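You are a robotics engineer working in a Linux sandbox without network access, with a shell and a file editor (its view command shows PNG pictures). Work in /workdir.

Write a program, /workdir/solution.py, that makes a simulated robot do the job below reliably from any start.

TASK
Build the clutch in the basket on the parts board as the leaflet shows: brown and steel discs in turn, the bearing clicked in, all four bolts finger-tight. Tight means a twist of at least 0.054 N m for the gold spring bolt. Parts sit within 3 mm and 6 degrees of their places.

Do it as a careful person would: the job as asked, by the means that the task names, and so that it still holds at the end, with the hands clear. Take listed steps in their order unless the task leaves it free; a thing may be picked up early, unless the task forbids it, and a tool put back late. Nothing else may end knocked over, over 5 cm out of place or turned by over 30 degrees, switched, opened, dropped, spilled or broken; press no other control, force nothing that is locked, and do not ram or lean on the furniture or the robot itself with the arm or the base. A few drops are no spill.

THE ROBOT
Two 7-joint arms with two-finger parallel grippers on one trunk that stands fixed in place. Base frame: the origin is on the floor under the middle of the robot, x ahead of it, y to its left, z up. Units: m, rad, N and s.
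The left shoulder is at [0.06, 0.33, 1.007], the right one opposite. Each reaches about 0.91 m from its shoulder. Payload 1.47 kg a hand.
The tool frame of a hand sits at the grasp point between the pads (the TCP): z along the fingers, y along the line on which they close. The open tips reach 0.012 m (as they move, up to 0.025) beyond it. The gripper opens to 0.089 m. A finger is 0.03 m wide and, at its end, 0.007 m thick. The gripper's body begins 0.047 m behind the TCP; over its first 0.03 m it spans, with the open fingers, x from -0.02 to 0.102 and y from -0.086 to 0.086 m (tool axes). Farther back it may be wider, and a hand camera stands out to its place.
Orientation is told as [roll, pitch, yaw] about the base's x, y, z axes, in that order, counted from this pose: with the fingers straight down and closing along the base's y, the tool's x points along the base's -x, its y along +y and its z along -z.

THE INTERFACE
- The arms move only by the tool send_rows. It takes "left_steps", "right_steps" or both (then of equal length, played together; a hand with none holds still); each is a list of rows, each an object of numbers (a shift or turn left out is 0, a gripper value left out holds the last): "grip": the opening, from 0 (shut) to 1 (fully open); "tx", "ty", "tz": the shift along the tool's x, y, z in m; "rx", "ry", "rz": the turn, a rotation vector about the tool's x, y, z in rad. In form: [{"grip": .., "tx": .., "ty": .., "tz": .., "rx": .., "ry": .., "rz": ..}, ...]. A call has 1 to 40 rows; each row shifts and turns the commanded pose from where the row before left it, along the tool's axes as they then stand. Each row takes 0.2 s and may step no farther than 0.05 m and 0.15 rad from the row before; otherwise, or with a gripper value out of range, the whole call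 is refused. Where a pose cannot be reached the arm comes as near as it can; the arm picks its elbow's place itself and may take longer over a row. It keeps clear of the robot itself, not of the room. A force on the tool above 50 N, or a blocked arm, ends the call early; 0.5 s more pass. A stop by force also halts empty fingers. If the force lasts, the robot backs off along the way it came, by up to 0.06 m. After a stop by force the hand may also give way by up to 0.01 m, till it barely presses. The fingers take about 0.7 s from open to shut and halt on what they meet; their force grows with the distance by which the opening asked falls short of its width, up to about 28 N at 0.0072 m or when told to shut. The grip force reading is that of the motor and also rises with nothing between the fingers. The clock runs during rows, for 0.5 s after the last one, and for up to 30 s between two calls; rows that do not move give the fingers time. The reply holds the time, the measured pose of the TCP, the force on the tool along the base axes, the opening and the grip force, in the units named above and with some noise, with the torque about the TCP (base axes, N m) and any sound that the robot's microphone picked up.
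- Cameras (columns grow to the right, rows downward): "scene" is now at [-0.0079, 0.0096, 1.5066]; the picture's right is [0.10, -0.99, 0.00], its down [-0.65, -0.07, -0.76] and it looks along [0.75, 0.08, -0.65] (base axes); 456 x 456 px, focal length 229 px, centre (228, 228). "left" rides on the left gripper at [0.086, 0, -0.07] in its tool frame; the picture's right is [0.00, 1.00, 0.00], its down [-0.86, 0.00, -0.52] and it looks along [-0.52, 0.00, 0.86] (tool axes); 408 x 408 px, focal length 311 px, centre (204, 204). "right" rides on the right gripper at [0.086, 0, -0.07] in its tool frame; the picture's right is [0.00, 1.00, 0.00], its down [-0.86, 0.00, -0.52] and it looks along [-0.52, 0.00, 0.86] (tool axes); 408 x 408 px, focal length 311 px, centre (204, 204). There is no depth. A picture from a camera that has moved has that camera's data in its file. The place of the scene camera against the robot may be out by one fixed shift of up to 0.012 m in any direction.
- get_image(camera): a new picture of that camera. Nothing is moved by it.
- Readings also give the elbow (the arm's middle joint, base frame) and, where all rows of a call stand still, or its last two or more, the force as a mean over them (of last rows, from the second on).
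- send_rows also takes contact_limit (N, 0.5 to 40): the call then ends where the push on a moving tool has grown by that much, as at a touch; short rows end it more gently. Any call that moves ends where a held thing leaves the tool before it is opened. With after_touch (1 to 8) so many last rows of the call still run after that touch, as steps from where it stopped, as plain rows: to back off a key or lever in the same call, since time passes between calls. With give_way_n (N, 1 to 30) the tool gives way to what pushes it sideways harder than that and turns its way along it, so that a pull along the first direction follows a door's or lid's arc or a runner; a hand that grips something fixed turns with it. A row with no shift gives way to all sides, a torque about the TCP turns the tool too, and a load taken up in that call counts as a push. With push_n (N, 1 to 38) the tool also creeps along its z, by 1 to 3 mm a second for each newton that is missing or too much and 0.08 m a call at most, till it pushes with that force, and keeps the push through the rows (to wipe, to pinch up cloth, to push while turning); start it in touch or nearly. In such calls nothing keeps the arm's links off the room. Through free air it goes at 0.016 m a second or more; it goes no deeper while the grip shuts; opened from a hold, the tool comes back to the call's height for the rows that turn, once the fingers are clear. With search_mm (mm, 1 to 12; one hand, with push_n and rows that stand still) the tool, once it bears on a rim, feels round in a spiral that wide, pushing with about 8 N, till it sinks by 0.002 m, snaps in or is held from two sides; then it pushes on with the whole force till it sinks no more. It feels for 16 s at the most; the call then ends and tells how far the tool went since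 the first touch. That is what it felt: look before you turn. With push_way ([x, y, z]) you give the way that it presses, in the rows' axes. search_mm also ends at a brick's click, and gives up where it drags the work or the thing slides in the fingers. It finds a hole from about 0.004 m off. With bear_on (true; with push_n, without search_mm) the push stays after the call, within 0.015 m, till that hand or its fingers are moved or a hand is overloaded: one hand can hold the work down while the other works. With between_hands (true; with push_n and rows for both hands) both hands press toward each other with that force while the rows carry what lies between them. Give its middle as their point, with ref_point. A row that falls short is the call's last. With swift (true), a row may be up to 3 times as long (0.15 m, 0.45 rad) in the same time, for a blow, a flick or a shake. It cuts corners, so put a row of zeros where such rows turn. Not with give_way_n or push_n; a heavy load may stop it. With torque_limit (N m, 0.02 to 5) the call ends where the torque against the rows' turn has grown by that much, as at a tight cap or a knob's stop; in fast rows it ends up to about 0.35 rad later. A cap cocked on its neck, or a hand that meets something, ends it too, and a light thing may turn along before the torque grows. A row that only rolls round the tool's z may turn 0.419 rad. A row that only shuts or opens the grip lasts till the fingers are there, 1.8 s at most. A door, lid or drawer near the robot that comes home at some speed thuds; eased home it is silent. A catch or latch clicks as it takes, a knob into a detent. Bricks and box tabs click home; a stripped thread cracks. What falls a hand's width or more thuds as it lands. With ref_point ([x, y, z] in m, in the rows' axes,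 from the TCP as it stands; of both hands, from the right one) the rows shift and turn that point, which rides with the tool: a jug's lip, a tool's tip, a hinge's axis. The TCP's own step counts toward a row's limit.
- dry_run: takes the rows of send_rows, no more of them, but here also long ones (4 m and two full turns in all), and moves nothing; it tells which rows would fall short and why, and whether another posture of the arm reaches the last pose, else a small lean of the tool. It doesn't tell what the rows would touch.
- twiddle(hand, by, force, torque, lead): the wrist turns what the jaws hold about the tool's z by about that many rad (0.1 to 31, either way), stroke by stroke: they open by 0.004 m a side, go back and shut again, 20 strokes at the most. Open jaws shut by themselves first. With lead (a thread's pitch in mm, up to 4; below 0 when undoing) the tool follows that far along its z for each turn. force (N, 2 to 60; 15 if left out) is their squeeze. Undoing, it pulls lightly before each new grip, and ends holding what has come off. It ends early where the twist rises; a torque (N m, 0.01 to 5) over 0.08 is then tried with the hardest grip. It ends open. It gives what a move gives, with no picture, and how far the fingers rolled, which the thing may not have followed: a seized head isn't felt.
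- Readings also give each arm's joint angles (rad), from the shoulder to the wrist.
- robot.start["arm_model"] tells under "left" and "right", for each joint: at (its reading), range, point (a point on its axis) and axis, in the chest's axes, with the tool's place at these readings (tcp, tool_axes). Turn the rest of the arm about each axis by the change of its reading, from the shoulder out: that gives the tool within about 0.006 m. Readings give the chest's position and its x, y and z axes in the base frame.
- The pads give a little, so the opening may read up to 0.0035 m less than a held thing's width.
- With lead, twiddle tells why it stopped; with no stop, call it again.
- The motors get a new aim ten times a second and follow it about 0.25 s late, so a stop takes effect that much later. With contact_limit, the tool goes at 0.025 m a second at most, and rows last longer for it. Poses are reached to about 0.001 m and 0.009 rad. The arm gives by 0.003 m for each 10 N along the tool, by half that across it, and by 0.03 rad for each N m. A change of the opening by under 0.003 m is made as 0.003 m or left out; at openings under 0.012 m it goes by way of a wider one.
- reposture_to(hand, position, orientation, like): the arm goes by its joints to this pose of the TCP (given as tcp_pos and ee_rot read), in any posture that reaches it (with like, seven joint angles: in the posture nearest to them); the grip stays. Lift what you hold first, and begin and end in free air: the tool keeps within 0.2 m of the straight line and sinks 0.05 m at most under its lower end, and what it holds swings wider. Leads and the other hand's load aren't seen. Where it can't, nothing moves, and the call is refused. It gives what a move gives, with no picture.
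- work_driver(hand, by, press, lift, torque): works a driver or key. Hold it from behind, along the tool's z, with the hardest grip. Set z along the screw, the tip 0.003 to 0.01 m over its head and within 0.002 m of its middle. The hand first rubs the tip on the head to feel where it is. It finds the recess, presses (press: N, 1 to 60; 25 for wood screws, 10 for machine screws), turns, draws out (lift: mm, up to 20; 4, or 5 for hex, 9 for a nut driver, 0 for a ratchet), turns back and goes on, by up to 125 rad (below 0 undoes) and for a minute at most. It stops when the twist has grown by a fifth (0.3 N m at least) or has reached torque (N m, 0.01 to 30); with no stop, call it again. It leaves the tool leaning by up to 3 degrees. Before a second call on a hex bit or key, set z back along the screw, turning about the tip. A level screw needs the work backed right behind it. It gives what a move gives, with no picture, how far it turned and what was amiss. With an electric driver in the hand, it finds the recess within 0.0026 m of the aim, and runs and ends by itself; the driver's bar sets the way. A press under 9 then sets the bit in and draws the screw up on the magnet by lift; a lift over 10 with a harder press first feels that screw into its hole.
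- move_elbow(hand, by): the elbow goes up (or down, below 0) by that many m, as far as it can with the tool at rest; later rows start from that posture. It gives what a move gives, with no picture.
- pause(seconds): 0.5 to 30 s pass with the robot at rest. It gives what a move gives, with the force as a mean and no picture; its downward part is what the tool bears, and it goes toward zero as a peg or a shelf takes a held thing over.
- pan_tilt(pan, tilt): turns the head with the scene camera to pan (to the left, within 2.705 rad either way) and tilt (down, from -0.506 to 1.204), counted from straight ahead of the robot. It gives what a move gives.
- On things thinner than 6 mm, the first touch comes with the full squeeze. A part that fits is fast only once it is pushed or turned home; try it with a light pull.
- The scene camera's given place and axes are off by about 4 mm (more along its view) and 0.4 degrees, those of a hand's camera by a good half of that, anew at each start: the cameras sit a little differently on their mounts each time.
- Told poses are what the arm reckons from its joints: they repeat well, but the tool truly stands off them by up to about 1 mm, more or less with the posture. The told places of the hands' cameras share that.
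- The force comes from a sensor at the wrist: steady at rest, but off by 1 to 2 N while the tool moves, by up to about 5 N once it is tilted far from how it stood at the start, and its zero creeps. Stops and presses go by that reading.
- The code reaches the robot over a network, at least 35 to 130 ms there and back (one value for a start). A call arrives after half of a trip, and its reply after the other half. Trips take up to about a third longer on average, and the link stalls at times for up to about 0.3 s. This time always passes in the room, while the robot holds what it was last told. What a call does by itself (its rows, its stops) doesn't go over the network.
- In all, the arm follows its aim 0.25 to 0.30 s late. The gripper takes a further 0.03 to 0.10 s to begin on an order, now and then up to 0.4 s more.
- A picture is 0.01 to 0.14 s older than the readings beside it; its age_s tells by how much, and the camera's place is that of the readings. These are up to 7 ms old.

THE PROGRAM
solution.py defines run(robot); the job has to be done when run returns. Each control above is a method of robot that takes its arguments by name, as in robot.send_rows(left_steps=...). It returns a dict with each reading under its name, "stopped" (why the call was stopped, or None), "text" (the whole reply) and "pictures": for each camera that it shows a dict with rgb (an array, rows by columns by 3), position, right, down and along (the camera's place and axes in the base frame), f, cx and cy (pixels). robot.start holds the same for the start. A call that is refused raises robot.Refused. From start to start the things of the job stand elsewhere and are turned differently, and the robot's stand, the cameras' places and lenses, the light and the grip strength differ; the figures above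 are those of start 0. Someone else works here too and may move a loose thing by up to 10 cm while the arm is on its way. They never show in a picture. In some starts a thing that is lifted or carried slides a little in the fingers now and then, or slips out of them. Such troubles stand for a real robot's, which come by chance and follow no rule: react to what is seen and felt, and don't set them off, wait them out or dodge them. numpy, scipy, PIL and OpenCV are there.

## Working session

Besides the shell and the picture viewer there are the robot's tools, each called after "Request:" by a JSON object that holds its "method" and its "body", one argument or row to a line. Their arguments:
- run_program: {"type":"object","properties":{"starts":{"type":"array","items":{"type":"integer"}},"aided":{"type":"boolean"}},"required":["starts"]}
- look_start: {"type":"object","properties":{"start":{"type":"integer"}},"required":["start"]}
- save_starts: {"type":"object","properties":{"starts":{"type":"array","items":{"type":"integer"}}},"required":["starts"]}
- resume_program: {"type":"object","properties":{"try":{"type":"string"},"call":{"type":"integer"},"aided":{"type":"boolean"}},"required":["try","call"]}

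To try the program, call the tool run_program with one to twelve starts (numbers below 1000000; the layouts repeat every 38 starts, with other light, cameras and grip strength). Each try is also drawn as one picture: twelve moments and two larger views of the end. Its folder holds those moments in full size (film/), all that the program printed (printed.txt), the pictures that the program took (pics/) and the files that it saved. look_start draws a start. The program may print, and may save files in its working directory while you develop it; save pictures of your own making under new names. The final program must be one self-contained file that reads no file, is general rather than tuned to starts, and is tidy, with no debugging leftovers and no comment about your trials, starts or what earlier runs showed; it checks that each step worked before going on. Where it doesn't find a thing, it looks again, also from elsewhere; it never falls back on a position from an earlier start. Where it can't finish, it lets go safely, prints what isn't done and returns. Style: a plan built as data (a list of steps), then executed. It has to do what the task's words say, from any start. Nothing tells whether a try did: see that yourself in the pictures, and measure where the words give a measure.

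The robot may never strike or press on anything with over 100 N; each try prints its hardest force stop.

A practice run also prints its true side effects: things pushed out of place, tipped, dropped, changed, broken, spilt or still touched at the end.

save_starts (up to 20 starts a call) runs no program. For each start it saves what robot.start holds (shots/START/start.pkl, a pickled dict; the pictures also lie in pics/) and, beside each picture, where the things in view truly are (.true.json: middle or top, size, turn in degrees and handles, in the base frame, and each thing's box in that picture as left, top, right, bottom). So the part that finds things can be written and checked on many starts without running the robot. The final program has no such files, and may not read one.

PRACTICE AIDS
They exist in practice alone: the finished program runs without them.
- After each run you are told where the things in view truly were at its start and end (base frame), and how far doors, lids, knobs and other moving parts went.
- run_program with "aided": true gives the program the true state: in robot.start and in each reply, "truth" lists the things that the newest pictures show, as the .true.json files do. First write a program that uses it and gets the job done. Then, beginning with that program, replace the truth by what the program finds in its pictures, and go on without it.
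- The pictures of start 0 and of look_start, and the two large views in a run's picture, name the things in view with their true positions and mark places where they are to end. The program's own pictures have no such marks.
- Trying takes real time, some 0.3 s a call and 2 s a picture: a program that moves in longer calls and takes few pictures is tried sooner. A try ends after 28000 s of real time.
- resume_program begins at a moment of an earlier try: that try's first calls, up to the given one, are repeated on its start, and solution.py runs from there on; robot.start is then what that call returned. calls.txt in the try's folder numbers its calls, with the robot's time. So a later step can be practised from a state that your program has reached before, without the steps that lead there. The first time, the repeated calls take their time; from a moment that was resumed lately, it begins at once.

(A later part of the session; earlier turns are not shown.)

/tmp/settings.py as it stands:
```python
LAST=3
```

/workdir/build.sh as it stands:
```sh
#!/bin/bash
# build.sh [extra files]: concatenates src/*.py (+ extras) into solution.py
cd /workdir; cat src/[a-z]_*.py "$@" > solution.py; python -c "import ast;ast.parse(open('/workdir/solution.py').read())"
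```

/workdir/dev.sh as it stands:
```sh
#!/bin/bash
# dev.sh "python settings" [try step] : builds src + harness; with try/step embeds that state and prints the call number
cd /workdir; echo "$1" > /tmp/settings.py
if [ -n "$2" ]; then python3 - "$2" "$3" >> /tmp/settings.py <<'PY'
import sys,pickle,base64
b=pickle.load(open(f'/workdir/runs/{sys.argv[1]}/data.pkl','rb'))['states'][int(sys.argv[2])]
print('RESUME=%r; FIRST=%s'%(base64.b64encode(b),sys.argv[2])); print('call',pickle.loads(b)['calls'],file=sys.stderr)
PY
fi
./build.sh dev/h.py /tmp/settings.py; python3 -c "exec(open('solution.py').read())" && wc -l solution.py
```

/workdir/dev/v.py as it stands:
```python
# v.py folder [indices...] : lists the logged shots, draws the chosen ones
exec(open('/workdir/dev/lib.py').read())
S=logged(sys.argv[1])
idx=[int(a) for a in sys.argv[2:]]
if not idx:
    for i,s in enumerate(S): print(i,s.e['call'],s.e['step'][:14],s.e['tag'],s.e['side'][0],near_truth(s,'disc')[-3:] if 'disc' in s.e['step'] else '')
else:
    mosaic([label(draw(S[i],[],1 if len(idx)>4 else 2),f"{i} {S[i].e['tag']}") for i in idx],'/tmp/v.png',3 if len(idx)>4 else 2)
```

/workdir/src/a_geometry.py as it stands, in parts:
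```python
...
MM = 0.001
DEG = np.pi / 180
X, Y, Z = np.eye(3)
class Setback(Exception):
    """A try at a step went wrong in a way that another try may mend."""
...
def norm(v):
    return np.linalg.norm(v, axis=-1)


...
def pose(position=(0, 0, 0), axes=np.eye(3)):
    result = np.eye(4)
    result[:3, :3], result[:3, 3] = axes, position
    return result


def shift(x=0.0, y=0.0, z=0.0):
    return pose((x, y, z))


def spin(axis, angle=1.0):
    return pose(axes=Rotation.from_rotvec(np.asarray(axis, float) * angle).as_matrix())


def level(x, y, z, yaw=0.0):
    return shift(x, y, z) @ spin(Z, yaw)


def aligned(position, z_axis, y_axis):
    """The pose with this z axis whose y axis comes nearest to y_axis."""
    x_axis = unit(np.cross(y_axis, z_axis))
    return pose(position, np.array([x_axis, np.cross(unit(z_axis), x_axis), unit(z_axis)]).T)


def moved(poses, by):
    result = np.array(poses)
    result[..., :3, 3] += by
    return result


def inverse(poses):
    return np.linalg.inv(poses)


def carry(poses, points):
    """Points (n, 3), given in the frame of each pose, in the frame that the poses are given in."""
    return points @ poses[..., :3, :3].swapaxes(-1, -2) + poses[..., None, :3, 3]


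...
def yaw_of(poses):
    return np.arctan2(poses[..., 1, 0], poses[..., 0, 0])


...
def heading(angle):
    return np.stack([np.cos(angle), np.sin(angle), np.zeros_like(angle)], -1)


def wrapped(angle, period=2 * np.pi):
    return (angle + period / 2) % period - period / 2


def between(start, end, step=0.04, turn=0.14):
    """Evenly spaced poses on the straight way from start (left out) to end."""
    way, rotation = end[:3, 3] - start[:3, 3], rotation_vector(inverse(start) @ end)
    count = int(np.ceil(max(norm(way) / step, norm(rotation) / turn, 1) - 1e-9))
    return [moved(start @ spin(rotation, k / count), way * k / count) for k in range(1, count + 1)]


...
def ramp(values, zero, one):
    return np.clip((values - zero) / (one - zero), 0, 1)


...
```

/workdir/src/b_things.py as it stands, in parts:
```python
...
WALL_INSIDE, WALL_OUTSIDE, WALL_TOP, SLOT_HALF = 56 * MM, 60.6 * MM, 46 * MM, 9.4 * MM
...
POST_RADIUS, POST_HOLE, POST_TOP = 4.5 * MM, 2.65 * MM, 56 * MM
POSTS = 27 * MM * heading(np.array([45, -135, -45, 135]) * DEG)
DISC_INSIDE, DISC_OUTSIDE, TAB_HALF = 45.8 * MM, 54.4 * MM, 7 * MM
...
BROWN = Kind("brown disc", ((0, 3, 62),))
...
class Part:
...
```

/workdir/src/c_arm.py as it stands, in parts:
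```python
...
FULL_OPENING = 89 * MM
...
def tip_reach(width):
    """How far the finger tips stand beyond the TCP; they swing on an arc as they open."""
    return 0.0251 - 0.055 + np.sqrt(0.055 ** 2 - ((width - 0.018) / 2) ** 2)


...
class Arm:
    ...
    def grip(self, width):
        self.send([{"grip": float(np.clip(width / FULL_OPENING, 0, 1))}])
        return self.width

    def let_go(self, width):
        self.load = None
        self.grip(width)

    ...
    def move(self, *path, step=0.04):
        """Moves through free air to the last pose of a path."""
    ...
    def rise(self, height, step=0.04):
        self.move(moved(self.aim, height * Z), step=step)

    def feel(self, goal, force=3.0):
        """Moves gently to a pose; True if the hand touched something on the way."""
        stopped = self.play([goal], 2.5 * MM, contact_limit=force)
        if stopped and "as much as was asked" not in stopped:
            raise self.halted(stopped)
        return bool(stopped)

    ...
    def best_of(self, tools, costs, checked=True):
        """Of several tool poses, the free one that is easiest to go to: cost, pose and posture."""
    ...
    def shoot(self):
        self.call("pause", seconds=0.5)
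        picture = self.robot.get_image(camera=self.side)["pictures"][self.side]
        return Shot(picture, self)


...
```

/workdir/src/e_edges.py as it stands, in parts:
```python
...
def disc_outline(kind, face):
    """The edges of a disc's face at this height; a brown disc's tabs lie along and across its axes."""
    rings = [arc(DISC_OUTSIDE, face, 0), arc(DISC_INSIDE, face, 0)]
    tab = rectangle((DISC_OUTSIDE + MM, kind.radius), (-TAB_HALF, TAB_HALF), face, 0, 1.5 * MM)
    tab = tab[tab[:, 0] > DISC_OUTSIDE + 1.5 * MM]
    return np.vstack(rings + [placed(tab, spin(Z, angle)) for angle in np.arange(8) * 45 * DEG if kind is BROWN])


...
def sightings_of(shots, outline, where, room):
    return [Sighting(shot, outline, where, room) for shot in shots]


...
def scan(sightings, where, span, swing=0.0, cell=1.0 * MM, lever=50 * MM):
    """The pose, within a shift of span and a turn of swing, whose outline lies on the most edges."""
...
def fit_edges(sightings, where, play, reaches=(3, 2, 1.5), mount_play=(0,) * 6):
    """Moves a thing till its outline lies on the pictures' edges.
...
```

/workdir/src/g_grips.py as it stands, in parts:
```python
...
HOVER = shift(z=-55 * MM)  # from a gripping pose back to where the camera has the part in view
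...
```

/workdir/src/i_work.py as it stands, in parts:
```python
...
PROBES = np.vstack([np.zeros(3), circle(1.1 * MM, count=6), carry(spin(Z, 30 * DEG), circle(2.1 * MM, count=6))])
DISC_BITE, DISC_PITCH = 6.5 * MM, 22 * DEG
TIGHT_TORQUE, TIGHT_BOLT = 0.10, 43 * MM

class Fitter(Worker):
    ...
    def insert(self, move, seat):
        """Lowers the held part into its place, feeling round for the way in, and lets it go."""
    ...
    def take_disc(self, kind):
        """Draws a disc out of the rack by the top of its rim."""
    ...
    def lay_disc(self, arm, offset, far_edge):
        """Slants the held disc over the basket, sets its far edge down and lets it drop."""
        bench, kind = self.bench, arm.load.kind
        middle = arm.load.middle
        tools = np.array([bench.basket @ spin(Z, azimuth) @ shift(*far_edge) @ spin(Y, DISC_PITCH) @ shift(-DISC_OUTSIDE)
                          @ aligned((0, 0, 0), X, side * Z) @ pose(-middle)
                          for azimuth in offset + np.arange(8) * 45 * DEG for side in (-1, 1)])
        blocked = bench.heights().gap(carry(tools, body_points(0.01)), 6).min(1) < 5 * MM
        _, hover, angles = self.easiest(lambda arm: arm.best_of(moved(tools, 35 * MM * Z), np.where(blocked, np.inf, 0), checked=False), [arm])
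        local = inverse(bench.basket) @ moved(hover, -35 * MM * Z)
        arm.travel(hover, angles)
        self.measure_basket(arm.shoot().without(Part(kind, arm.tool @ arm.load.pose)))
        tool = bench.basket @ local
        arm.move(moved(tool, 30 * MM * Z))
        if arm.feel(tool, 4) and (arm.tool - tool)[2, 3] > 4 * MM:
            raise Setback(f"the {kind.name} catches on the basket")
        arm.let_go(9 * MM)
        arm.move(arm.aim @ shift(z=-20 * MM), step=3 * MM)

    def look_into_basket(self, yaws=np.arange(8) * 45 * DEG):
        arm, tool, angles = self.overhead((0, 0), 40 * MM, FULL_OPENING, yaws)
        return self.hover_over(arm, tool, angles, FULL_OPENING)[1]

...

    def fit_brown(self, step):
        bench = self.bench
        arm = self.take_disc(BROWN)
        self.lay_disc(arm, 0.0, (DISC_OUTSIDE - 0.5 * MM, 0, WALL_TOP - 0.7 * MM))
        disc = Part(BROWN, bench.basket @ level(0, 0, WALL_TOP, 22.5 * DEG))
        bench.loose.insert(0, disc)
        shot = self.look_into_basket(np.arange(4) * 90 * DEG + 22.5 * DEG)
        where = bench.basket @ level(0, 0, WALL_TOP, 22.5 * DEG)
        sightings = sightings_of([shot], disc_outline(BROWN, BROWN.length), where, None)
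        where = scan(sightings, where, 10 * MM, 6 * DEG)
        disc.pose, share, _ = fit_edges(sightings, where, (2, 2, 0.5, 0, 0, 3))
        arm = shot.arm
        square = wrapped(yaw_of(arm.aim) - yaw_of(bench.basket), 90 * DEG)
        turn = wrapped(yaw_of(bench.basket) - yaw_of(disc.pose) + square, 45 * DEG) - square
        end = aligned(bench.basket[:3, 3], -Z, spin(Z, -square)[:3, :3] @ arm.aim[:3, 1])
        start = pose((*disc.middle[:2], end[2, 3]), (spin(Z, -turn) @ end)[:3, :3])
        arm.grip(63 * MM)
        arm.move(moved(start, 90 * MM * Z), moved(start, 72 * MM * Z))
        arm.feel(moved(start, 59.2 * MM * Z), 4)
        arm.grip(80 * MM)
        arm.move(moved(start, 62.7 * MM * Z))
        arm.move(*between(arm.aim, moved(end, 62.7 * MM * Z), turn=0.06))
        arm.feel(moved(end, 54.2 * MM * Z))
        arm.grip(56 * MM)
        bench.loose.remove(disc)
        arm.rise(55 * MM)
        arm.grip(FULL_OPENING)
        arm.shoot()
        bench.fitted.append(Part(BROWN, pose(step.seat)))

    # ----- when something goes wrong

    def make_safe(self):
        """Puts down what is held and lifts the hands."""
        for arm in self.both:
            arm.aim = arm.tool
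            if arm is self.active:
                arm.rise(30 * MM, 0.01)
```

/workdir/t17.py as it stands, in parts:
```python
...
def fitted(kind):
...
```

View /tmp/v.png

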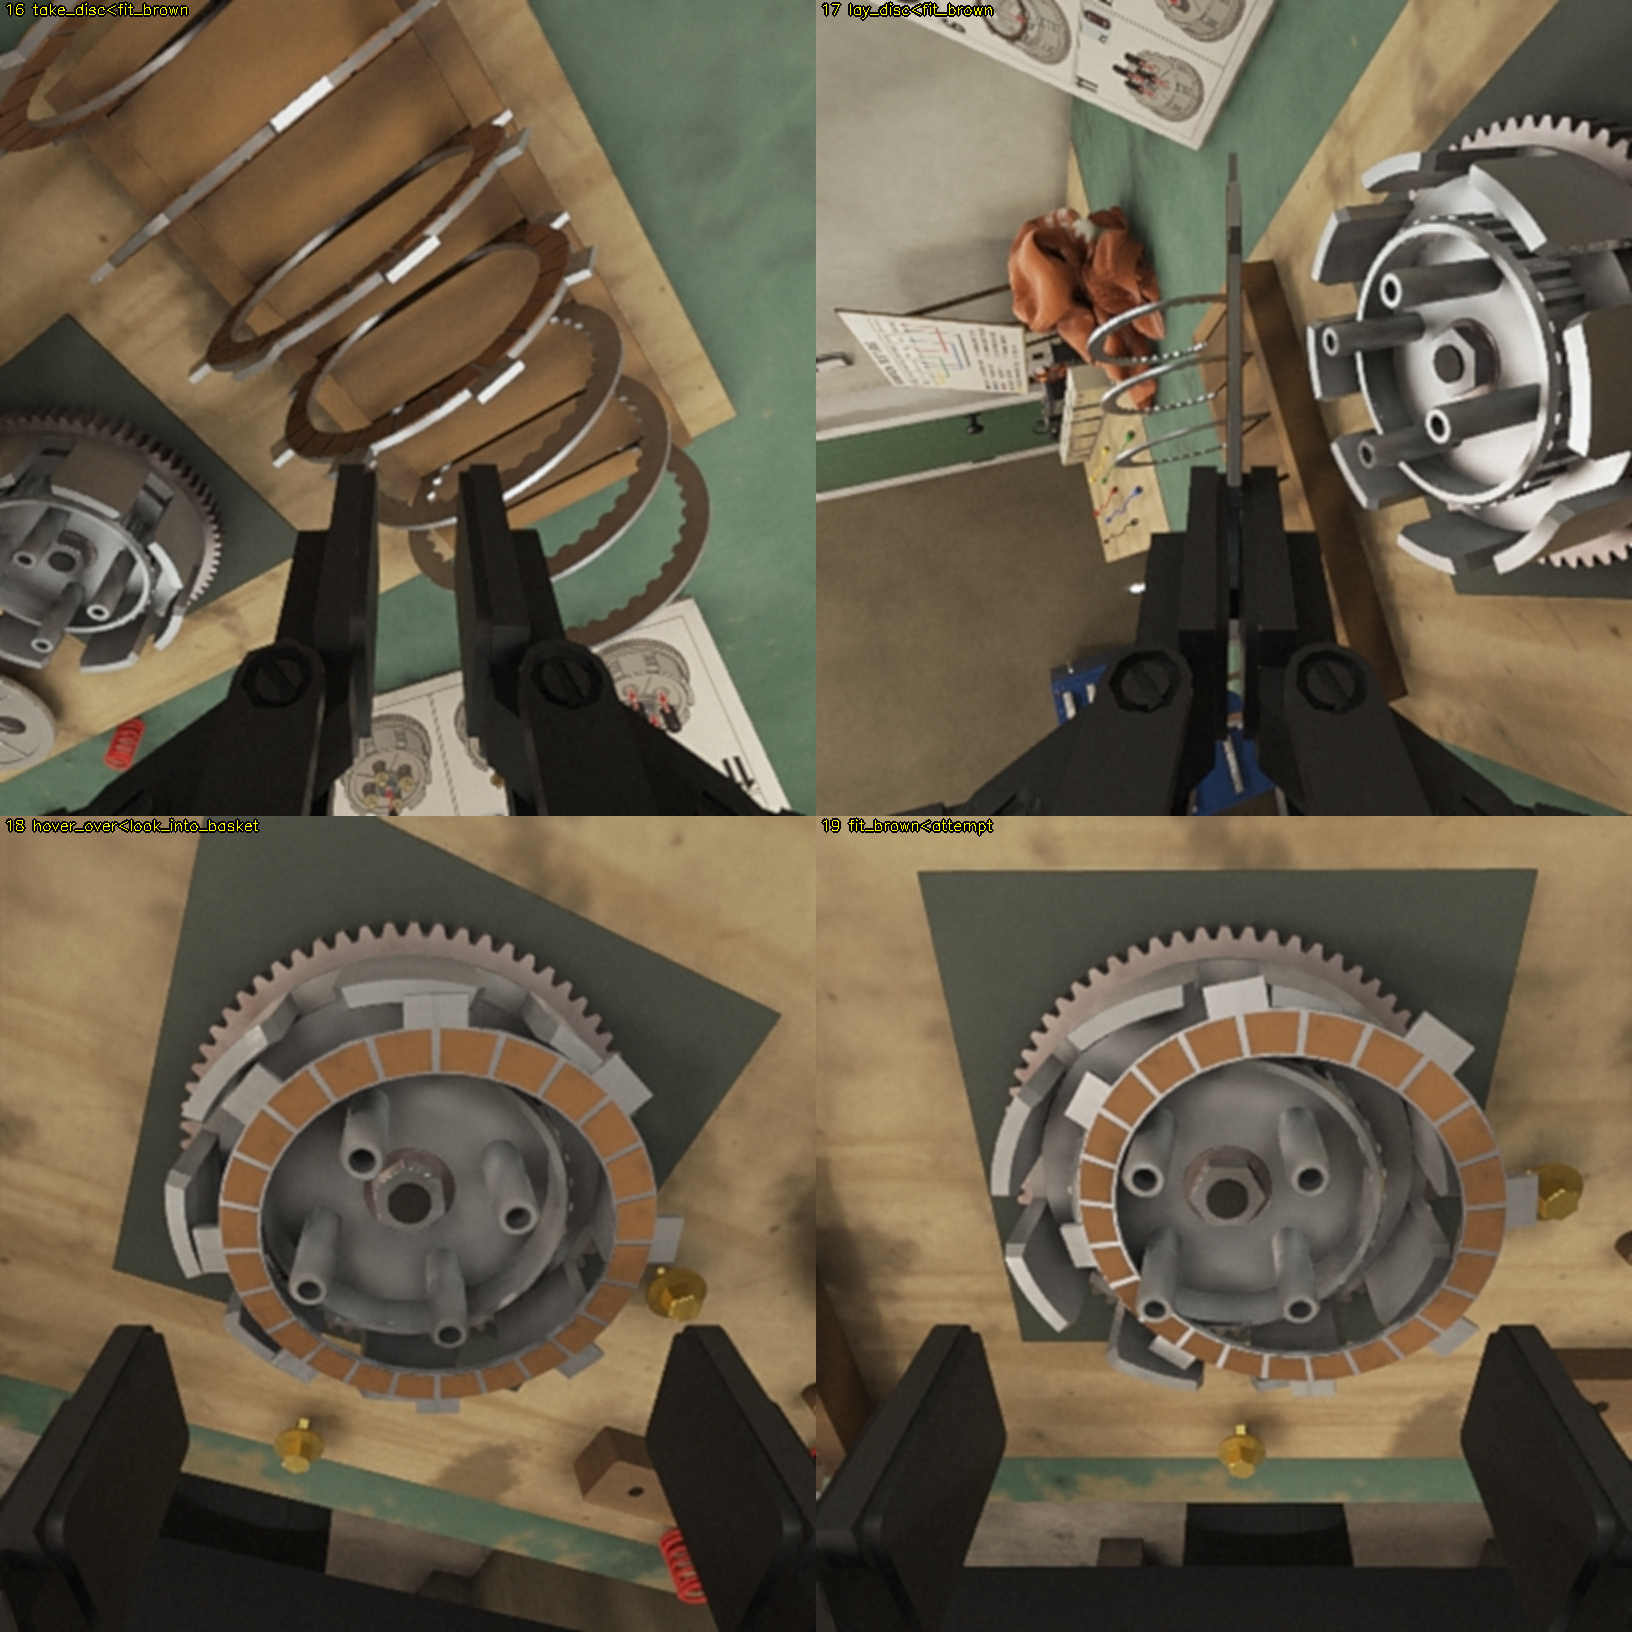

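```bash
cd /workdir && grep -H "RES\|HELD" runs/*/printed.txt | cut -c1-150 | tail -60; sed -n 80,100p runs/026_start2/calls.txt
```

```text
runs/011_start116/printed.txt:RES 0 tilt 8 e -0.5 -0.3 az -0.4 [('brown', [0.524, 0.04, 0.775], -90.0, 180)]
runs/011_start116/printed.txt:RES 1 tilt 8 e -0.7 0.2 az -13.8 [('brown', [0.524, 0.04, 0.775], -90.0, 180), ('steel', [0.525, 0.04, 0.778], -111.0, 1
runs/011_start116/printed.txt:RES 2 tilt 10 e -0.9 -0.6 az 0.7 [('brown', [0.505, 0.034, 0.775], -87.0, 180), ('steel', [0.507, 0.033, 0.778], -108.0,
runs/011_start40/printed.txt:RES 0 tilt 12 e 0.7 -0.1 az 0.5 [('brown', [0.526, 0.041, 0.793], -89.0, 163)]
runs/011_start78/printed.txt:RES 0 tilt 11 e 0.8 0.7 az -0.6 [('brown', [0.527, 0.04, 0.794], -91.0, 160)]
runs/012_start2/printed.txt:RES 0 [('brown', [0.532, 0.04, 0.8], -112.0, 180)]
runs/012_start2/printed.txt:HELD [('brown', [0.524, 0.04, 0.812], -135.0, 180)]
runs/012_start2/printed.txt:RES2 0 [('brown', [0.526, 0.04, 0.775], -135.0, 180)]
runs/012_start2/printed.txt:RES 4 [('brown', [0.526, 0.04, 0.775], -135.0, 180), ('steel', [0.524, 0.04, 0.778], -121.0, 180)]
runs/012_start2/printed.txt:RES 1 [('brown', [0.526, 0.04, 0.775], -135.0, 180), ('steel', [0.524, 0.04, 0.778], -121.0, 180), ('brown', [0.531, 0.041
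runs/012_start2/printed.txt:HELD [('brown', [0.526, 0.04, 0.775], -135.0, 180), ('steel', [0.524, 0.04, 0.778], -121.0, 180), ('brown', [0.525, 0.04, 
runs/012_start2/printed.txt:RES2 1 [('brown', [0.526, 0.04, 0.775], -135.0, 180), ('steel', [0.524, 0.04, 0.778], -121.0, 180), ('brown', [0.525, 0.04
runs/013_start2/printed.txt:RES 0 [('brown', [0.516, 0.042, 0.8], -104.0, 179)]
runs/013_start2/printed.txt:HELD [('brown', [0.514, 0.042, 0.8], -104.0, 179)]
runs/013_start2/printed.txt:RES2 0 [('brown', [0.509, 0.044, 0.8], -104.0, 173)]
runs/013_start2/printed.txt:RES 4 [('steel', [0.527, 0.038, 0.8], -121.0, 171)]
runs/013_start2/printed.txt:RES 1 [('brown', [0.517, 0.042, 0.804], -110.0, 171)]
runs/013_start2/printed.txt:HELD [('brown', [0.512, 0.042, 0.804], -113.0, 171)]
runs/013_start2/printed.txt:RES2 1 [('brown', [0.512, 0.042, 0.804], -113.0, 171)]
runs/013_start2/printed.txt:RES 5 [('steel', [0.527, 0.039, 0.804], -120.0, 171)]
runs/013_start2/printed.txt:RES 2 [('brown', [0.52, 0.04, 0.808], -111.0, 171)]
runs/013_start2/printed.txt:HELD [('brown', [0.52, 0.045, 0.814], -132.0, 170)]
runs/013_start2/printed.txt:RES2 2 [('brown', [0.521, 0.041, 0.925], -132.0, 173)]
runs/013_start2/printed.txt:RES 6 [('steel', [0.532, 0.038, 0.808], -121.0, 173)]
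runs/013_start2/printed.txt:RES 3 [('brown', [0.523, 0.04, 0.812], -112.0, 173)]
runs/013_start2/printed.txt:HELD [('brown', [0.52, 0.042, 0.812], -133.0, 173)]
runs/013_start2/printed.txt:RES2 3 [('brown', [0.514, 0.045, 0.813], -134.0, 173)]
runs/014_start2/printed.txt:RES 0 ('brown', [0.52, 0.038, 0.8], -112.0, 180)
runs/014_start2/printed.txt:HELD ('brown', [0.525, 0.04, 0.806], -90.0, 180)
runs/014_start2/printed.txt:RES2 0 ('brown', [0.519, 0.041, 0.775], -75.0, 180)
runs/014_start2/printed.txt:RES 4 ('steel', [0.53, 0.039, 0.797], -121.0, 173)
runs/015_start2/printed.txt:RES 0 ('brown', [0.523, 0.039, 0.8], -113.0, 180)
runs/015_start2/printed.txt:HELD ('brown', [0.526, 0.04, 0.807], -134.0, 180)
runs/015_start2/printed.txt:RES2 0 ('brown', [0.524, 0.04, 0.775], -135.0, 180)
runs/015_start2/printed.txt:RES 4 ('steel', [0.524, 0.04, 0.778], -122.0, 180)
runs/015_start2/printed.txt:RES 1 ('brown', [0.532, 0.041, 0.8], -112.0, 180)
runs/015_start2/printed.txt:HELD ('brown', [0.526, 0.041, 0.807], -90.0, 180)
runs/015_start2/printed.txt:RES2 1 ('brown', [0.525, 0.04, 0.78], -90.0, 180)
runs/015_start2/printed.txt:RES 5 ('steel', [0.524, 0.04, 0.782], -121.0, 180)
runs/015_start2/printed.txt:RES 2 ('brown', [0.524, 0.04, 0.8], -113.0, 180)
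runs/015_start2/printed.txt:HELD ('brown', [0.525, 0.04, 0.807], -135.0, 180)
runs/015_start2/printed.txt:RES2 2 ('brown', [0.525, 0.04, 0.784], -135.0, 180)
runs/015_start2/printed.txt:RES 6 ('steel', [0.526, 0.04, 0.787], -122.0, 180)
runs/015_start2/printed.txt:RES 3 ('brown', [0.523, 0.04, 0.8], -112.0, 180)
runs/015_start2/printed.txt:HELD ('brown', [0.525, 0.04, 0.807], -90.0, 180)
runs/015_start2/printed.txt:RES2 3 ('brown', [0.525, 0.04, 0.789], -90.0, 180)
runs/019_start2/printed.txt:RES [('red c', [0.545, 0.06, 0.794], -171.0, 0)]
runs/019_start2/printed.txt:RES [('red c', [0.507, 0.061, 0.794], -63.0, 0), ('red c', [0.545, 0.06, 0.794], -171.0, 0)]
runs/019_start2/printed.txt:RES [('red c', [0.507, 0.061, 0.794], -63.0, 0), ('red c', [0.506, 0.022, 0.794], -15.0, 0), ('red c', [0.545, 0.06, 0.794
runs/019_start2/printed.txt:RES [('red c', [0.507, 0.061, 0.794], -63.0, 0), ('red c', [0.506, 0.022, 0.794], -15.0, 0), ('red c', [0.545, 0.06, 0.794
80 138.0 s pause
81 138.1 s get_image
82 139.3 s pause
83 141.5 s send_rows
84 142.8 s send_rows
85 144.3 s send_rows
86 145.6 s send_rows
87 147.1 s send_rows
88 155.8 s send_rows
89 156.9 s pause
90 157.1 s get_image
91 158.3 s pause
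92 159.2 s send_rows
93 162.4 s send_rows
94 163.9 s send_rows
95 166.0 s send_rows
96 170.2 s send_rows
97 171.7 s send_rows
98 172.8 s pause
99 173.0 s get_image
100 174.1 s pause
```

```bash
cd /workdir && python3 - <<'EOF'
import re
p='src/i_work.py'; s=open(p).read()
a=s.index("        arm.let_go(9 * MM)\n"); b=s.index("    def look_into_basket")
s=s[:a]+'''        if kind is BROWN and VARIANT():
            arm.let_go(14 * MM)
            frame = bench.basket @ spin(Z, yaw_of(local @ aligned((0, 0, 0), Y, X) @ spin(Y, np.pi) @ spin(Z, 0)) * 0 + np.arctan2(local[1, 2], local[0, 2]))
            tip = carry(arm.aim, tip_reach(14 * MM) * Z[None])[0]
            goal = pose(carry(frame, np.array([[-46.1 * MM, 0, 61.4 * MM]]))[0]) @ spin(frame[:3, 1], 20 * DEG) @ pose(-tip) @ arm.aim
            arm.move(*between(arm.aim, goal, 4 * MM))
        else:
            arm.let_go(9 * MM)
        arm.move(arm.aim @ shift(z=-20 * MM), step=3 * MM)

'''+s[b:]
a=s.index("    def fit_brown"); b=s.index("    # ----- when something goes wrong")
s=s[:a]+'''    def fit_brown(self, step):
        bench = self.bench
        arm = self.take_disc(BROWN)
        self.lay_disc(arm, 0.0, (DISC_OUTSIDE - 0.5 * MM, 0, WALL_TOP - 0.7 * MM))
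        disc = Part(BROWN, bench.basket @ level(0, 0, WALL_TOP, 22.5 * DEG))
        bench.loose.insert(0, disc)
        shot = self.look_into_basket(np.arange(4) * 90 * DEG)
        where = bench.basket @ level(0, 0, WALL_TOP, 22.5 * DEG)
        sightings = sightings_of([shot], disc_outline(BROWN, BROWN.length), where, None)
        where = scan(sightings, where, 10 * MM, 10 * DEG)
        disc.pose, share, _ = fit_edges(sightings, where, (2, 2, 0.5, 0, 0, 3))
        STATE["feel"] += " D%s y%.1f s%.2f " % (np.round((inverse(bench.basket) @ disc.pose)[:3, 3] / MM, 1), yaw_of(inverse(bench.basket) @ disc.pose) / DEG, share)
        self.drop_in(shot.arm, disc)
        arm.shoot()
        bench.fitted.append(Part(BROWN, pose(step.seat)))

    def drop_in(self, arm, disc):
        """Takes a disc that lies on top of the basket from inside, turns its tabs to the slots and lets it slide down."""
        bench = self.bench
        posts = carry(bench.basket, POSTS + POST_TOP * Z)
        tools = np.array([aligned(disc.middle + 11.7 * MM * disc.pose[:3, 2], -disc.pose[:3, 2], heading(yaw_of(bench.basket) + k * np.pi / 2))
                          for k in range(4)])
        spans = np.abs(carry(inverse(tools), posts)[..., 1]).max(1) + POST_RADIUS
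        _, tool, angles = arm.best_of(tools, 8 * ramp(spans, 28 * MM, RING_GRIP / 2) ** 2, checked=False)
        width = RING_GRIP / 2 + np.abs(carry(inverse(tool), posts)[:, 1]).max() + POST_RADIUS
        arm.move(tool @ HOVER)
        arm.grip(width)
        arm.move(tool @ shift(z=-22 * MM))
        if arm.feel(tool, 4) and norm((arm.tool - tool)[:3, 3]) > 2.5 * MM:
            raise Setback(f"the fingers don't get into the {disc.kind.name}")
        STATE["feel"] += " w%.1f" % (arm.grip(RING_GRIP + 7 * MM) / MM)
        turn = wrapped(yaw_of(disc.pose) - yaw_of(bench.basket), 45 * DEG)
        centred = aligned(bench.basket[:3, 3] + 62.7 * MM * Z, -Z, tool[:3, 1])
        arm.rise(3.5 * MM)
        arm.move(centred, *between(centred, centred @ spin(Z, turn), turn=0.06), step=4 * MM)
        arm.feel(moved(arm.aim, -8.5 * MM * Z))
        arm.grip(64 * MM)
        bench.loose.remove(disc)
        arm.rise(20 * MM, 0.01)
        arm.move(centred @ shift(z=-50 * MM))
        arm.grip(FULL_OPENING)

'''+s[b:]
s=s.replace("DISC_BITE, DISC_PITCH = 6.5 * MM, 22 * DEG","DISC_BITE, DISC_PITCH = 6.5 * MM, 22 * DEG\nRING_GRIP = 73.5 * MM  # the opening at which the fingers' backs hold a disc from inside")
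s=s.replace("yaw_of(local @ aligned((0, 0, 0), Y, X) @ spin(Y, np.pi) @ spin(Z, 0)) * 0 + ","")
open(p,'w').write(s)
EOF
./dev.sh "LAST=7; VARIANT=lambda: STATE['step'][-1] in '13'"
```

```text
1864 solution.py
```

Request:
{"method": "run_program", "body": {
  "starts": [2,10,7,20],
  "aided": true
}}

```text
start 2: the program ran to its end; ended at 536 s after 321 calls; force stops 0; side effects: none; picture: runs/027_start2/film.png
truly, at the start (base frame, m): brown friction disc middle [0.407, 0.248, 0.81], turned -90.0 degrees; steel clutch disc middle [0.551, 0.248, 0.805], turned -90.0 degrees; brown friction disc middle [0.443, 0.248, 0.81], turned -90.0 degrees; steel clutch disc middle [0.587, 0.248, 0.805], turned -90.0 degrees; brown friction disc middle [0.479, 0.248, 0.81], turned -90.0 degrees; steel clutch disc middle [0.623, 0.248, 0.805], turned -90.0 degrees; brown friction disc middle [0.515, 0.248, 0.81], turned -90.0 degrees; four-cup pressure plate middle [0.585, -0.14, 0.765], turned -90.0 degrees; red clutch spring middle [0.385, -0.159, 0.766], turned -63.0 degrees; red clutch spring middle [0.67, -0.098, 0.754], turned -12.0 degrees; red clutch spring middle [0.464, -0.182, 0.766], turned -179.0 degrees; red clutch spring middle [0.564, -0.33, 0.754], turned 23.0 degrees; black lifter pin middle [0.481, -0.309, 0.761], turned 10.0 degrees; gold spring bolt middle [0.395, 0.034, 0.763], turned 127.0 degrees; gold spring bolt middle [0.72, -0.24, 0.751], turned 67.0 degrees; gold spring bolt middle [0.517, -0.061, 0.763], turned -166.0 degrees
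truly, at the end (base frame, m): brown friction disc middle [0.525, 0.039, 0.789], turned 0.0 degrees; brown friction disc middle [0.525, 0.041, 0.784], turned 0.0 degrees; steel clutch disc middle [0.525, 0.039, 0.787], turned -15.0 degrees; brown friction disc middle [0.526, 0.04, 0.775], turned 135.0 degrees; four-cup pressure plate middle [0.585, -0.14, 0.765], turned -90.0 degrees; red clutch spring middle [0.385, -0.159, 0.766], turned -63.0 degrees; red clutch spring middle [0.464, -0.182, 0.766], turned -179.0 degrees; gold spring bolt middle [0.395, 0.034, 0.763], turned 127.0 degrees; gold spring bolt middle [0.517, -0.061, 0.763], turned -166.0 degrees; blue release bearing middle [0.391, -0.315, 0.752], turned 69.0 degrees
0 finding the parts  c72 t115  | 
1 brown disc 1  c117 t197  -101.5 -67.6 D[-3.1 -8.7 45.6] y19.7 s0.42  -39.7 w82.0 -38.8 | [1.3 0.7 0.2] t0 y135
2 steel disc 1  c142 t239  -96.1 -46.3 | [0.4 0.1 0.7] t0 y166
3 brown disc 2  c184 t311  -102.3 -67.7 D[-4.3 -6.1 45.6] y22.2 s0.43  -40.1 w81.2 -38.7 | [ 0.5 -0.1  0.8] t0 y135
4 steel disc 2  c211 t354  -97.2 -51.6 | [0.5 0.9 0.3] t0 y166
5 brown disc 3  c253 t423  -101.9 -68.1 D[-6.5 -4.9 45.8] y18.8 s0.31  -40.2 w81.6 -40.1 | [0.4 2.  0.3] t0 y0
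6 steel disc 3  c278 t465  -97.8 -54.9 | [ 0.4 -0.3  0.9] t0 y-15
7 brown disc 4  c320 t529  -102.1 -67.2 D[-3.7  4.4 45.9] y21.8 s0.26  -40.1 w82.0 -40.6 | [0.3 0.4 0.7] t0 y0

start 10: the program ran to its end; ended at 317 s after 196 calls; force stops 0; side effects: none; picture: runs/027_start10/film.png
truly, at the start (base frame, m): brown friction disc middle [0.254, 0.534, 0.81], turned -45.0 degrees; steel clutch disc middle [0.356, 0.636, 0.805], turned -45.0 degrees; brown friction disc middle [0.279, 0.559, 0.81], turned -45.0 degrees; steel clutch disc middle [0.381, 0.661, 0.805], turned -45.0 degrees; brown friction disc middle [0.305, 0.585, 0.81], turned -45.0 degrees; steel clutch disc middle [0.407, 0.687, 0.805], turned -45.0 degrees; brown friction disc middle [0.33, 0.61, 0.81], turned -45.0 degrees; four-cup pressure plate middle [0.654, 0.385, 0.765], turned -45.0 degrees; red clutch spring middle [0.56, 0.607, 0.749], turned -41.0 degrees; red clutch spring middle [0.701, 0.311, 0.766], turned 9.0 degrees; red clutch spring middle [0.408, 0.306, 0.754], turned 86.0 degrees; red clutch spring middle [0.712, 0.227, 0.766], turned 45.0 degrees; black lifter pin middle [0.804, 0.32, 0.761], turned 72.0 degrees; gold spring bolt middle [0.681, 0.473, 0.751], turned -163.0 degrees; gold spring bolt middle [0.631, 0.244, 0.763], turned 140.0 degrees; gold spring bolt middle [0.465, 0.253, 0.751], turned 162.0 degrees
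truly, at the end (base frame, m): steel clutch disc middle [0.484, 0.47, 0.778], turned -151.0 degrees; brown friction disc middle [0.279, 0.559, 0.81], turned -45.0 degrees; steel clutch disc middle [0.381, 0.661, 0.805], turned -45.0 degrees; brown friction disc middle [0.491, 0.466, 0.8], turned -155.0 degrees; steel clutch disc middle [0.407, 0.687, 0.805], turned -45.0 degrees; brown friction disc middle [0.484, 0.47, 0.775], turned -135.0 degrees; four-cup pressure plate middle [0.654, 0.385, 0.765], turned -45.0 degrees; clutch basket with hub middle [0.484, 0.47, 0.782], turned -45.0 degrees; clutch parts board middle [0.499, 0.442, 0.758], turned -45.0 degrees; clutch leaflet middle [0.68, 0.723, 0.873], turned -59.0 degrees
0 finding the parts  c78 t130  | 
1 brown disc 1  c118 t190  -101.6 -64.6 D[ 0.7 -1.4 45.4] y23.1 s0.45  T40.0 w81.9 -39.1 | [-0.   2.2  0. ] t0 y-135
2 steel disc 1  c144 t233  -98.2 -45.1 | [0.3 2.5 0.6] t0 y-151
brown disc 2: the fingers don't get into the brown disc
brown disc 2: the fingers missed the brown disc
brown disc 2: the fingers missed the brown disc
3 brown disc 2 FAILED c196 t316  -103.5 -65.3 D[ 1.7 -7.1 44.8] y24.8 s0.60  T40.7 -92.2 -91.7 | [ 2.4 -5.8 20.9] t0 y-155

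start 7: the program ran to its end; ended at 360 s after 223 calls; force stops 0; side effects: none; picture: runs/027_start7/film.png
truly, at the start (base frame, m): brown friction disc middle [0.607, 0.298, 0.81], turned -90.0 degrees; steel clutch disc middle [0.751, 0.298, 0.805], turned -90.0 degrees; brown friction disc middle [0.643, 0.298, 0.81], turned -90.0 degrees; steel clutch disc middle [0.787, 0.298, 0.805], turned -90.0 degrees; brown friction disc middle [0.679, 0.298, 0.81], turned -90.0 degrees; steel clutch disc middle [0.823, 0.298, 0.805], turned -90.0 degrees; brown friction disc middle [0.715, 0.298, 0.81], turned -90.0 degrees; four-cup pressure plate middle [0.785, -0.09, 0.765], turned -90.0 degrees; red clutch spring middle [0.604, -0.082, 0.766], turned -169.0 degrees; red clutch spring middle [0.576, -0.042, 0.766], turned -98.0 degrees; red clutch spring middle [0.598, 0.066, 0.766], turned -34.0 degrees; red clutch spring middle [0.878, -0.216, 0.754], turned -43.0 degrees; black lifter pin middle [0.655, -0.241, 0.761], turned -143.0 degrees; gold spring bolt middle [0.663, -0.016, 0.763], turned 77.0 degrees; gold spring bolt middle [0.73, -0.178, 0.763], turned -138.0 degrees; gold spring bolt middle [0.611, -0.016, 0.763], turned 78.0 degrees
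truly, at the end (base frame, m): brown friction disc middle [0.607, 0.298, 0.81], turned -90.0 degrees; brown friction disc middle [0.643, 0.298, 0.81], turned -90.0 degrees; steel clutch disc middle [0.786, 0.298, 0.805], turned -90.0 degrees; brown friction disc middle [0.725, 0.09, 0.78], turned 135.0 degrees; steel clutch disc middle [0.823, 0.298, 0.805], turned -90.0 degrees; brown friction disc middle [0.725, 0.09, 0.775], turned 135.0 degrees; four-cup pressure plate middle [0.785, -0.09, 0.765], turned -90.0 degrees; red clutch spring middle [0.576, -0.042, 0.766], turned -98.0 degrees; clutch basket with hub middle [0.725, 0.09, 0.782], turned -90.0 degrees; clutch parts board middle [0.715, 0.06, 0.758], turned -90.0 degrees; clutch leaflet middle [1.039, 0.123, 0.873], turned -85.0 degrees; orange shop t-shirt middle [1.007, 0.634, 0.784], its own corners (two of the hem, then the upper outer ends) [[0.999, 0.727, 0.743], [1.026, 0.623, 0.742], [0.879, 0.714, 0.752], [1.067, 0.702, 0.741]], the middle of its top edge [0.975, 0.523, 0.745], 12% lying open
0 finding the parts  c73 t127  | 
1 brown disc 1  c117 t198  -102.8 -67.6 D[ 2.5 -1.  45.6] y21.7 s0.35  -39.6 w80.4 -38.8 | [-0.9 -0.1 -0.4] t0 y135
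2 steel disc 1  c143 t245  -97.5 -46.7 | [-1.9  0.1  0.6] t0 y123
3 brown disc 2  c188 t311  -102.7 -67.8 D[-3.2 -5.6 45.3] y21.6 s0.41  -39.9 w80.8 -38.8 | [-1.1 -0.1  0.1] t0 y135
steel disc 2: the fingers missed the steel disc
steel disc 2: the fingers missed the steel disc
steel disc 2: the fingers missed the steel disc
4 steel disc 2 FAILED c223 t360  -97.7 -97.7 -97.3 | [-2.1 -0.1 -4.2] t0 y123

start 20: the program ran to its end; ended at 525 s after 317 calls; force stops 0; side effects: none; picture: runs/027_start20/film.png
truly, at the start (base frame, m): brown friction disc middle [0.507, 0.298, 0.81], turned -90.0 degrees; steel clutch disc middle [0.651, 0.298, 0.805], turned -90.0 degrees; brown friction disc middle [0.543, 0.298, 0.81], turned -90.0 degrees; steel clutch disc middle [0.687, 0.298, 0.805], turned -90.0 degrees; brown friction disc middle [0.579, 0.298, 0.81], turned -90.0 degrees; steel clutch disc middle [0.723, 0.298, 0.805], turned -90.0 degrees; brown friction disc middle [0.615, 0.298, 0.81], turned -90.0 degrees; four-cup pressure plate middle [0.693, -0.096, 0.765], turned 16.0 degrees; red clutch spring middle [0.482, 0.041, 0.766], turned 8.0 degrees; red clutch spring middle [0.518, 0.036, 0.766], turned 1.0 degrees; red clutch spring middle [0.517, -0.276, 0.754], turned 72.0 degrees; black lifter pin middle [0.627, -0.22, 0.761], turned -57.0 degrees; gold spring bolt middle [0.449, -0.043, 0.751], turned -2.0 degrees; gold spring bolt middle [0.761, 0.049, 0.751], turned 79.0 degrees; gold spring bolt middle [0.532, 0.127, 0.763], turned -46.0 degrees; gold spring bolt middle [0.752, -0.198, 0.763], turned 64.0 degrees
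truly, at the end (base frame, m): brown friction disc middle [0.625, 0.09, 0.789], turned 45.0 degrees; brown friction disc middle [0.625, 0.09, 0.784], turned -180.0 degrees; steel clutch disc middle [0.624, 0.09, 0.782], turned 166.0 degrees; brown friction disc middle [0.625, 0.089, 0.78], turned -180.0 degrees; steel clutch disc middle [0.625, 0.09, 0.787], turned 167.0 degrees; four-cup pressure plate middle [0.693, -0.096, 0.765], turned 16.0 degrees; red clutch spring middle [0.487, 0.17, 0.766], turned 179.0 degrees; red clutch spring middle [0.518, 0.036, 0.766], turned 1.0 degrees; gold spring bolt middle [0.532, 0.127, 0.763], turned -46.0 degrees
0 finding the parts  c69 t116  | 
1 brown disc 1  c113 t196  -103.0 -65.6 D[ 0.7  1.2 45.4] y22.3 s0.46  -40.1 w82.1 -38.6 | [-0.3  1.   0.8] t0 y135
2 steel disc 1  c137 t236  -98.2 -45.7 | [0.1 0.  1. ] t0 y165
3 brown disc 2  c179 t303  -101.6 -64.1 D[-0.2 -7.3 45.5] y24.3 s0.44  -39.8 w80.9 -39.9 | [0.2 0.  0.9] t0 y-180
4 steel disc 2  c205 t345  -97.7 -49.1 | [-0.9  1.2  0.5] t0 y166
5 brown disc 3  c246 t409  -101.5 -64.4 D[-0.  -0.1 45.4] y22.7 s0.39  -37.7 w80.9 -39.6 | [-0.3  1.   0.5] t0 y-180
6 steel disc 3  c272 t451  -97.8 -53.1 | [-0.   1.1  1. ] t0 y167
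7 brown disc 4  c314 t515  -102.4 -65.0 D[-0.5  1.4 45.5] y22.8 s0.48  -39.8 w82.1 -40.0 | [-0.1  0.7  1. ] t0 y45
```

```bash
cd /workdir && python3 dev/v.py 027_start7 | tail -8; python3 dev/v.py 027_start7 20 27 28 29; grep -h "width" runs/0[01]*/printed.txt | head -5; grep -n "grip\|width" runs/015_start2/printed.txt | head
```

```text
22 143 steel disc 1 hover_over<look_into_basket l [('steel', [-1.3, 0.8, 24.0], 0, np.float64(122.9)), ('brown', [-0.3, 0.8, 21.0], 0, np.float64(134.9))]
23 150 brown disc 2 take_disc<fit_brown l [('steel', [-1.9, 0.1, 23.9], 0, np.float64(122.8)), ('brown', [-0.9, 0.1, 20.9], 0, np.float64(134.8))]
24 160 brown disc 2 lay_disc<fit_brown l [('steel', [-1.9, 0.1, 23.9], 0, np.float64(122.8)), ('brown', [2.1, 0.1, 100.9], 22, np.float64(155.8)), ('brown', [-0.9, 0.1, 20.9], 0, np.float64(134.8))]
25 171 brown disc 2 hover_over<look_into_basket l [('steel', [-1.5, 1.2, 23.9], 0, np.float64(122.9)), ('brown', [-4.5, -3.8, 45.9], 0, np.float64(155.9)), ('brown', [-0.5, 1.2, 20.9], 0, np.float64(134.9))]
26 188 brown disc 2 fit_brown<attempt l [('steel', [-2.1, -0.1, 23.7], 0, np.float64(122.8)), ('brown', [-1.1, -0.1, 25.7], 0, np.float64(134.8)), ('brown', [-1.1, -0.1, 20.7], 0, np.float64(134.8))]
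27 193 steel disc 2 take_disc<fit_steel l [('steel', [-2.1, -0.1, 23.7], 0, np.float64(122.8)), ('brown', [-1.1, -0.1, 25.7], 0, np.float64(134.8)), ('brown', [-1.1, -0.1, 20.7], 0, np.float64(134.8))]
28 205 steel disc 2 take_disc<fit_steel l [('steel', [-2.1, -0.1, 23.7], 0, np.float64(122.8)), ('brown', [-1.1, -0.1, 25.7], 0, np.float64(134.8)), ('brown', [-1.1, -0.1, 20.7], 0, np.float64(134.8))]
29 215 steel disc 2 take_disc<fit_steel l [('steel', [-2.1, -0.1, 23.7], 0, np.float64(122.8)), ('brown', [-1.1, -0.1, 25.7], 0, np.float64(134.8)), ('brown', [-1.1, -0.1, 20.7], 0, np.float64(134.8))]
left_width: 0.0888
right_width: 0.0888
dict_keys(['stopped', 'text', 'clock', 'left_tcp_pos', 'left_ee_rot', 'left_wrist_force', 'left_ft_torque', 'left_width', 'left_grasp_force', 'left_joint angles', 'left_elbow', 'right_tcp_pos', 'right_ee_rot', 'right_wrist_force', 'right_ft_torque', 'right_width', 'right_grasp_force', 'right_joint angles', 'right_elbow', "right joints allow a turn about the tool's z of", 'chest position', 'chest axes', 'head pan, tilt', 'truth', 'pictures'])
left_width: 0.0
right_width: 0.0
3:grip 0.016 -> 0.0155 0.0 [-0.1, 0.1, -0.1]
6:grip 0 -> 0.0028 24.7 [0.0, -0.1, 0.2]
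7:grip 0.009 -> 0.008 0.1 [-1.5, 3.0, -0.8]
9:grip 0.063 -> 0.0631 0.2 [-1.4, 2.9, -0.8]
12:grip 0.08 -> 0.0812 0.0 [0.0, -0.1, -0.2]
17:grip 0.056 -> 0.0556 0.1 [0.0, -0.1, -0.1]
19:grip 0.016 -> 0.0155 0.3 [0.0, 0.0, 0.0]
22:grip 0 -> 0.0015 24.0 [-0.1, 0.0, 0.0]
23:grip 0.009 -> 0.008 0.4 [-0.7, 2.3, -0.2]
25:grip 0.016 -> 0.016 0.0 [-0.6, 2.3, -0.1]
```

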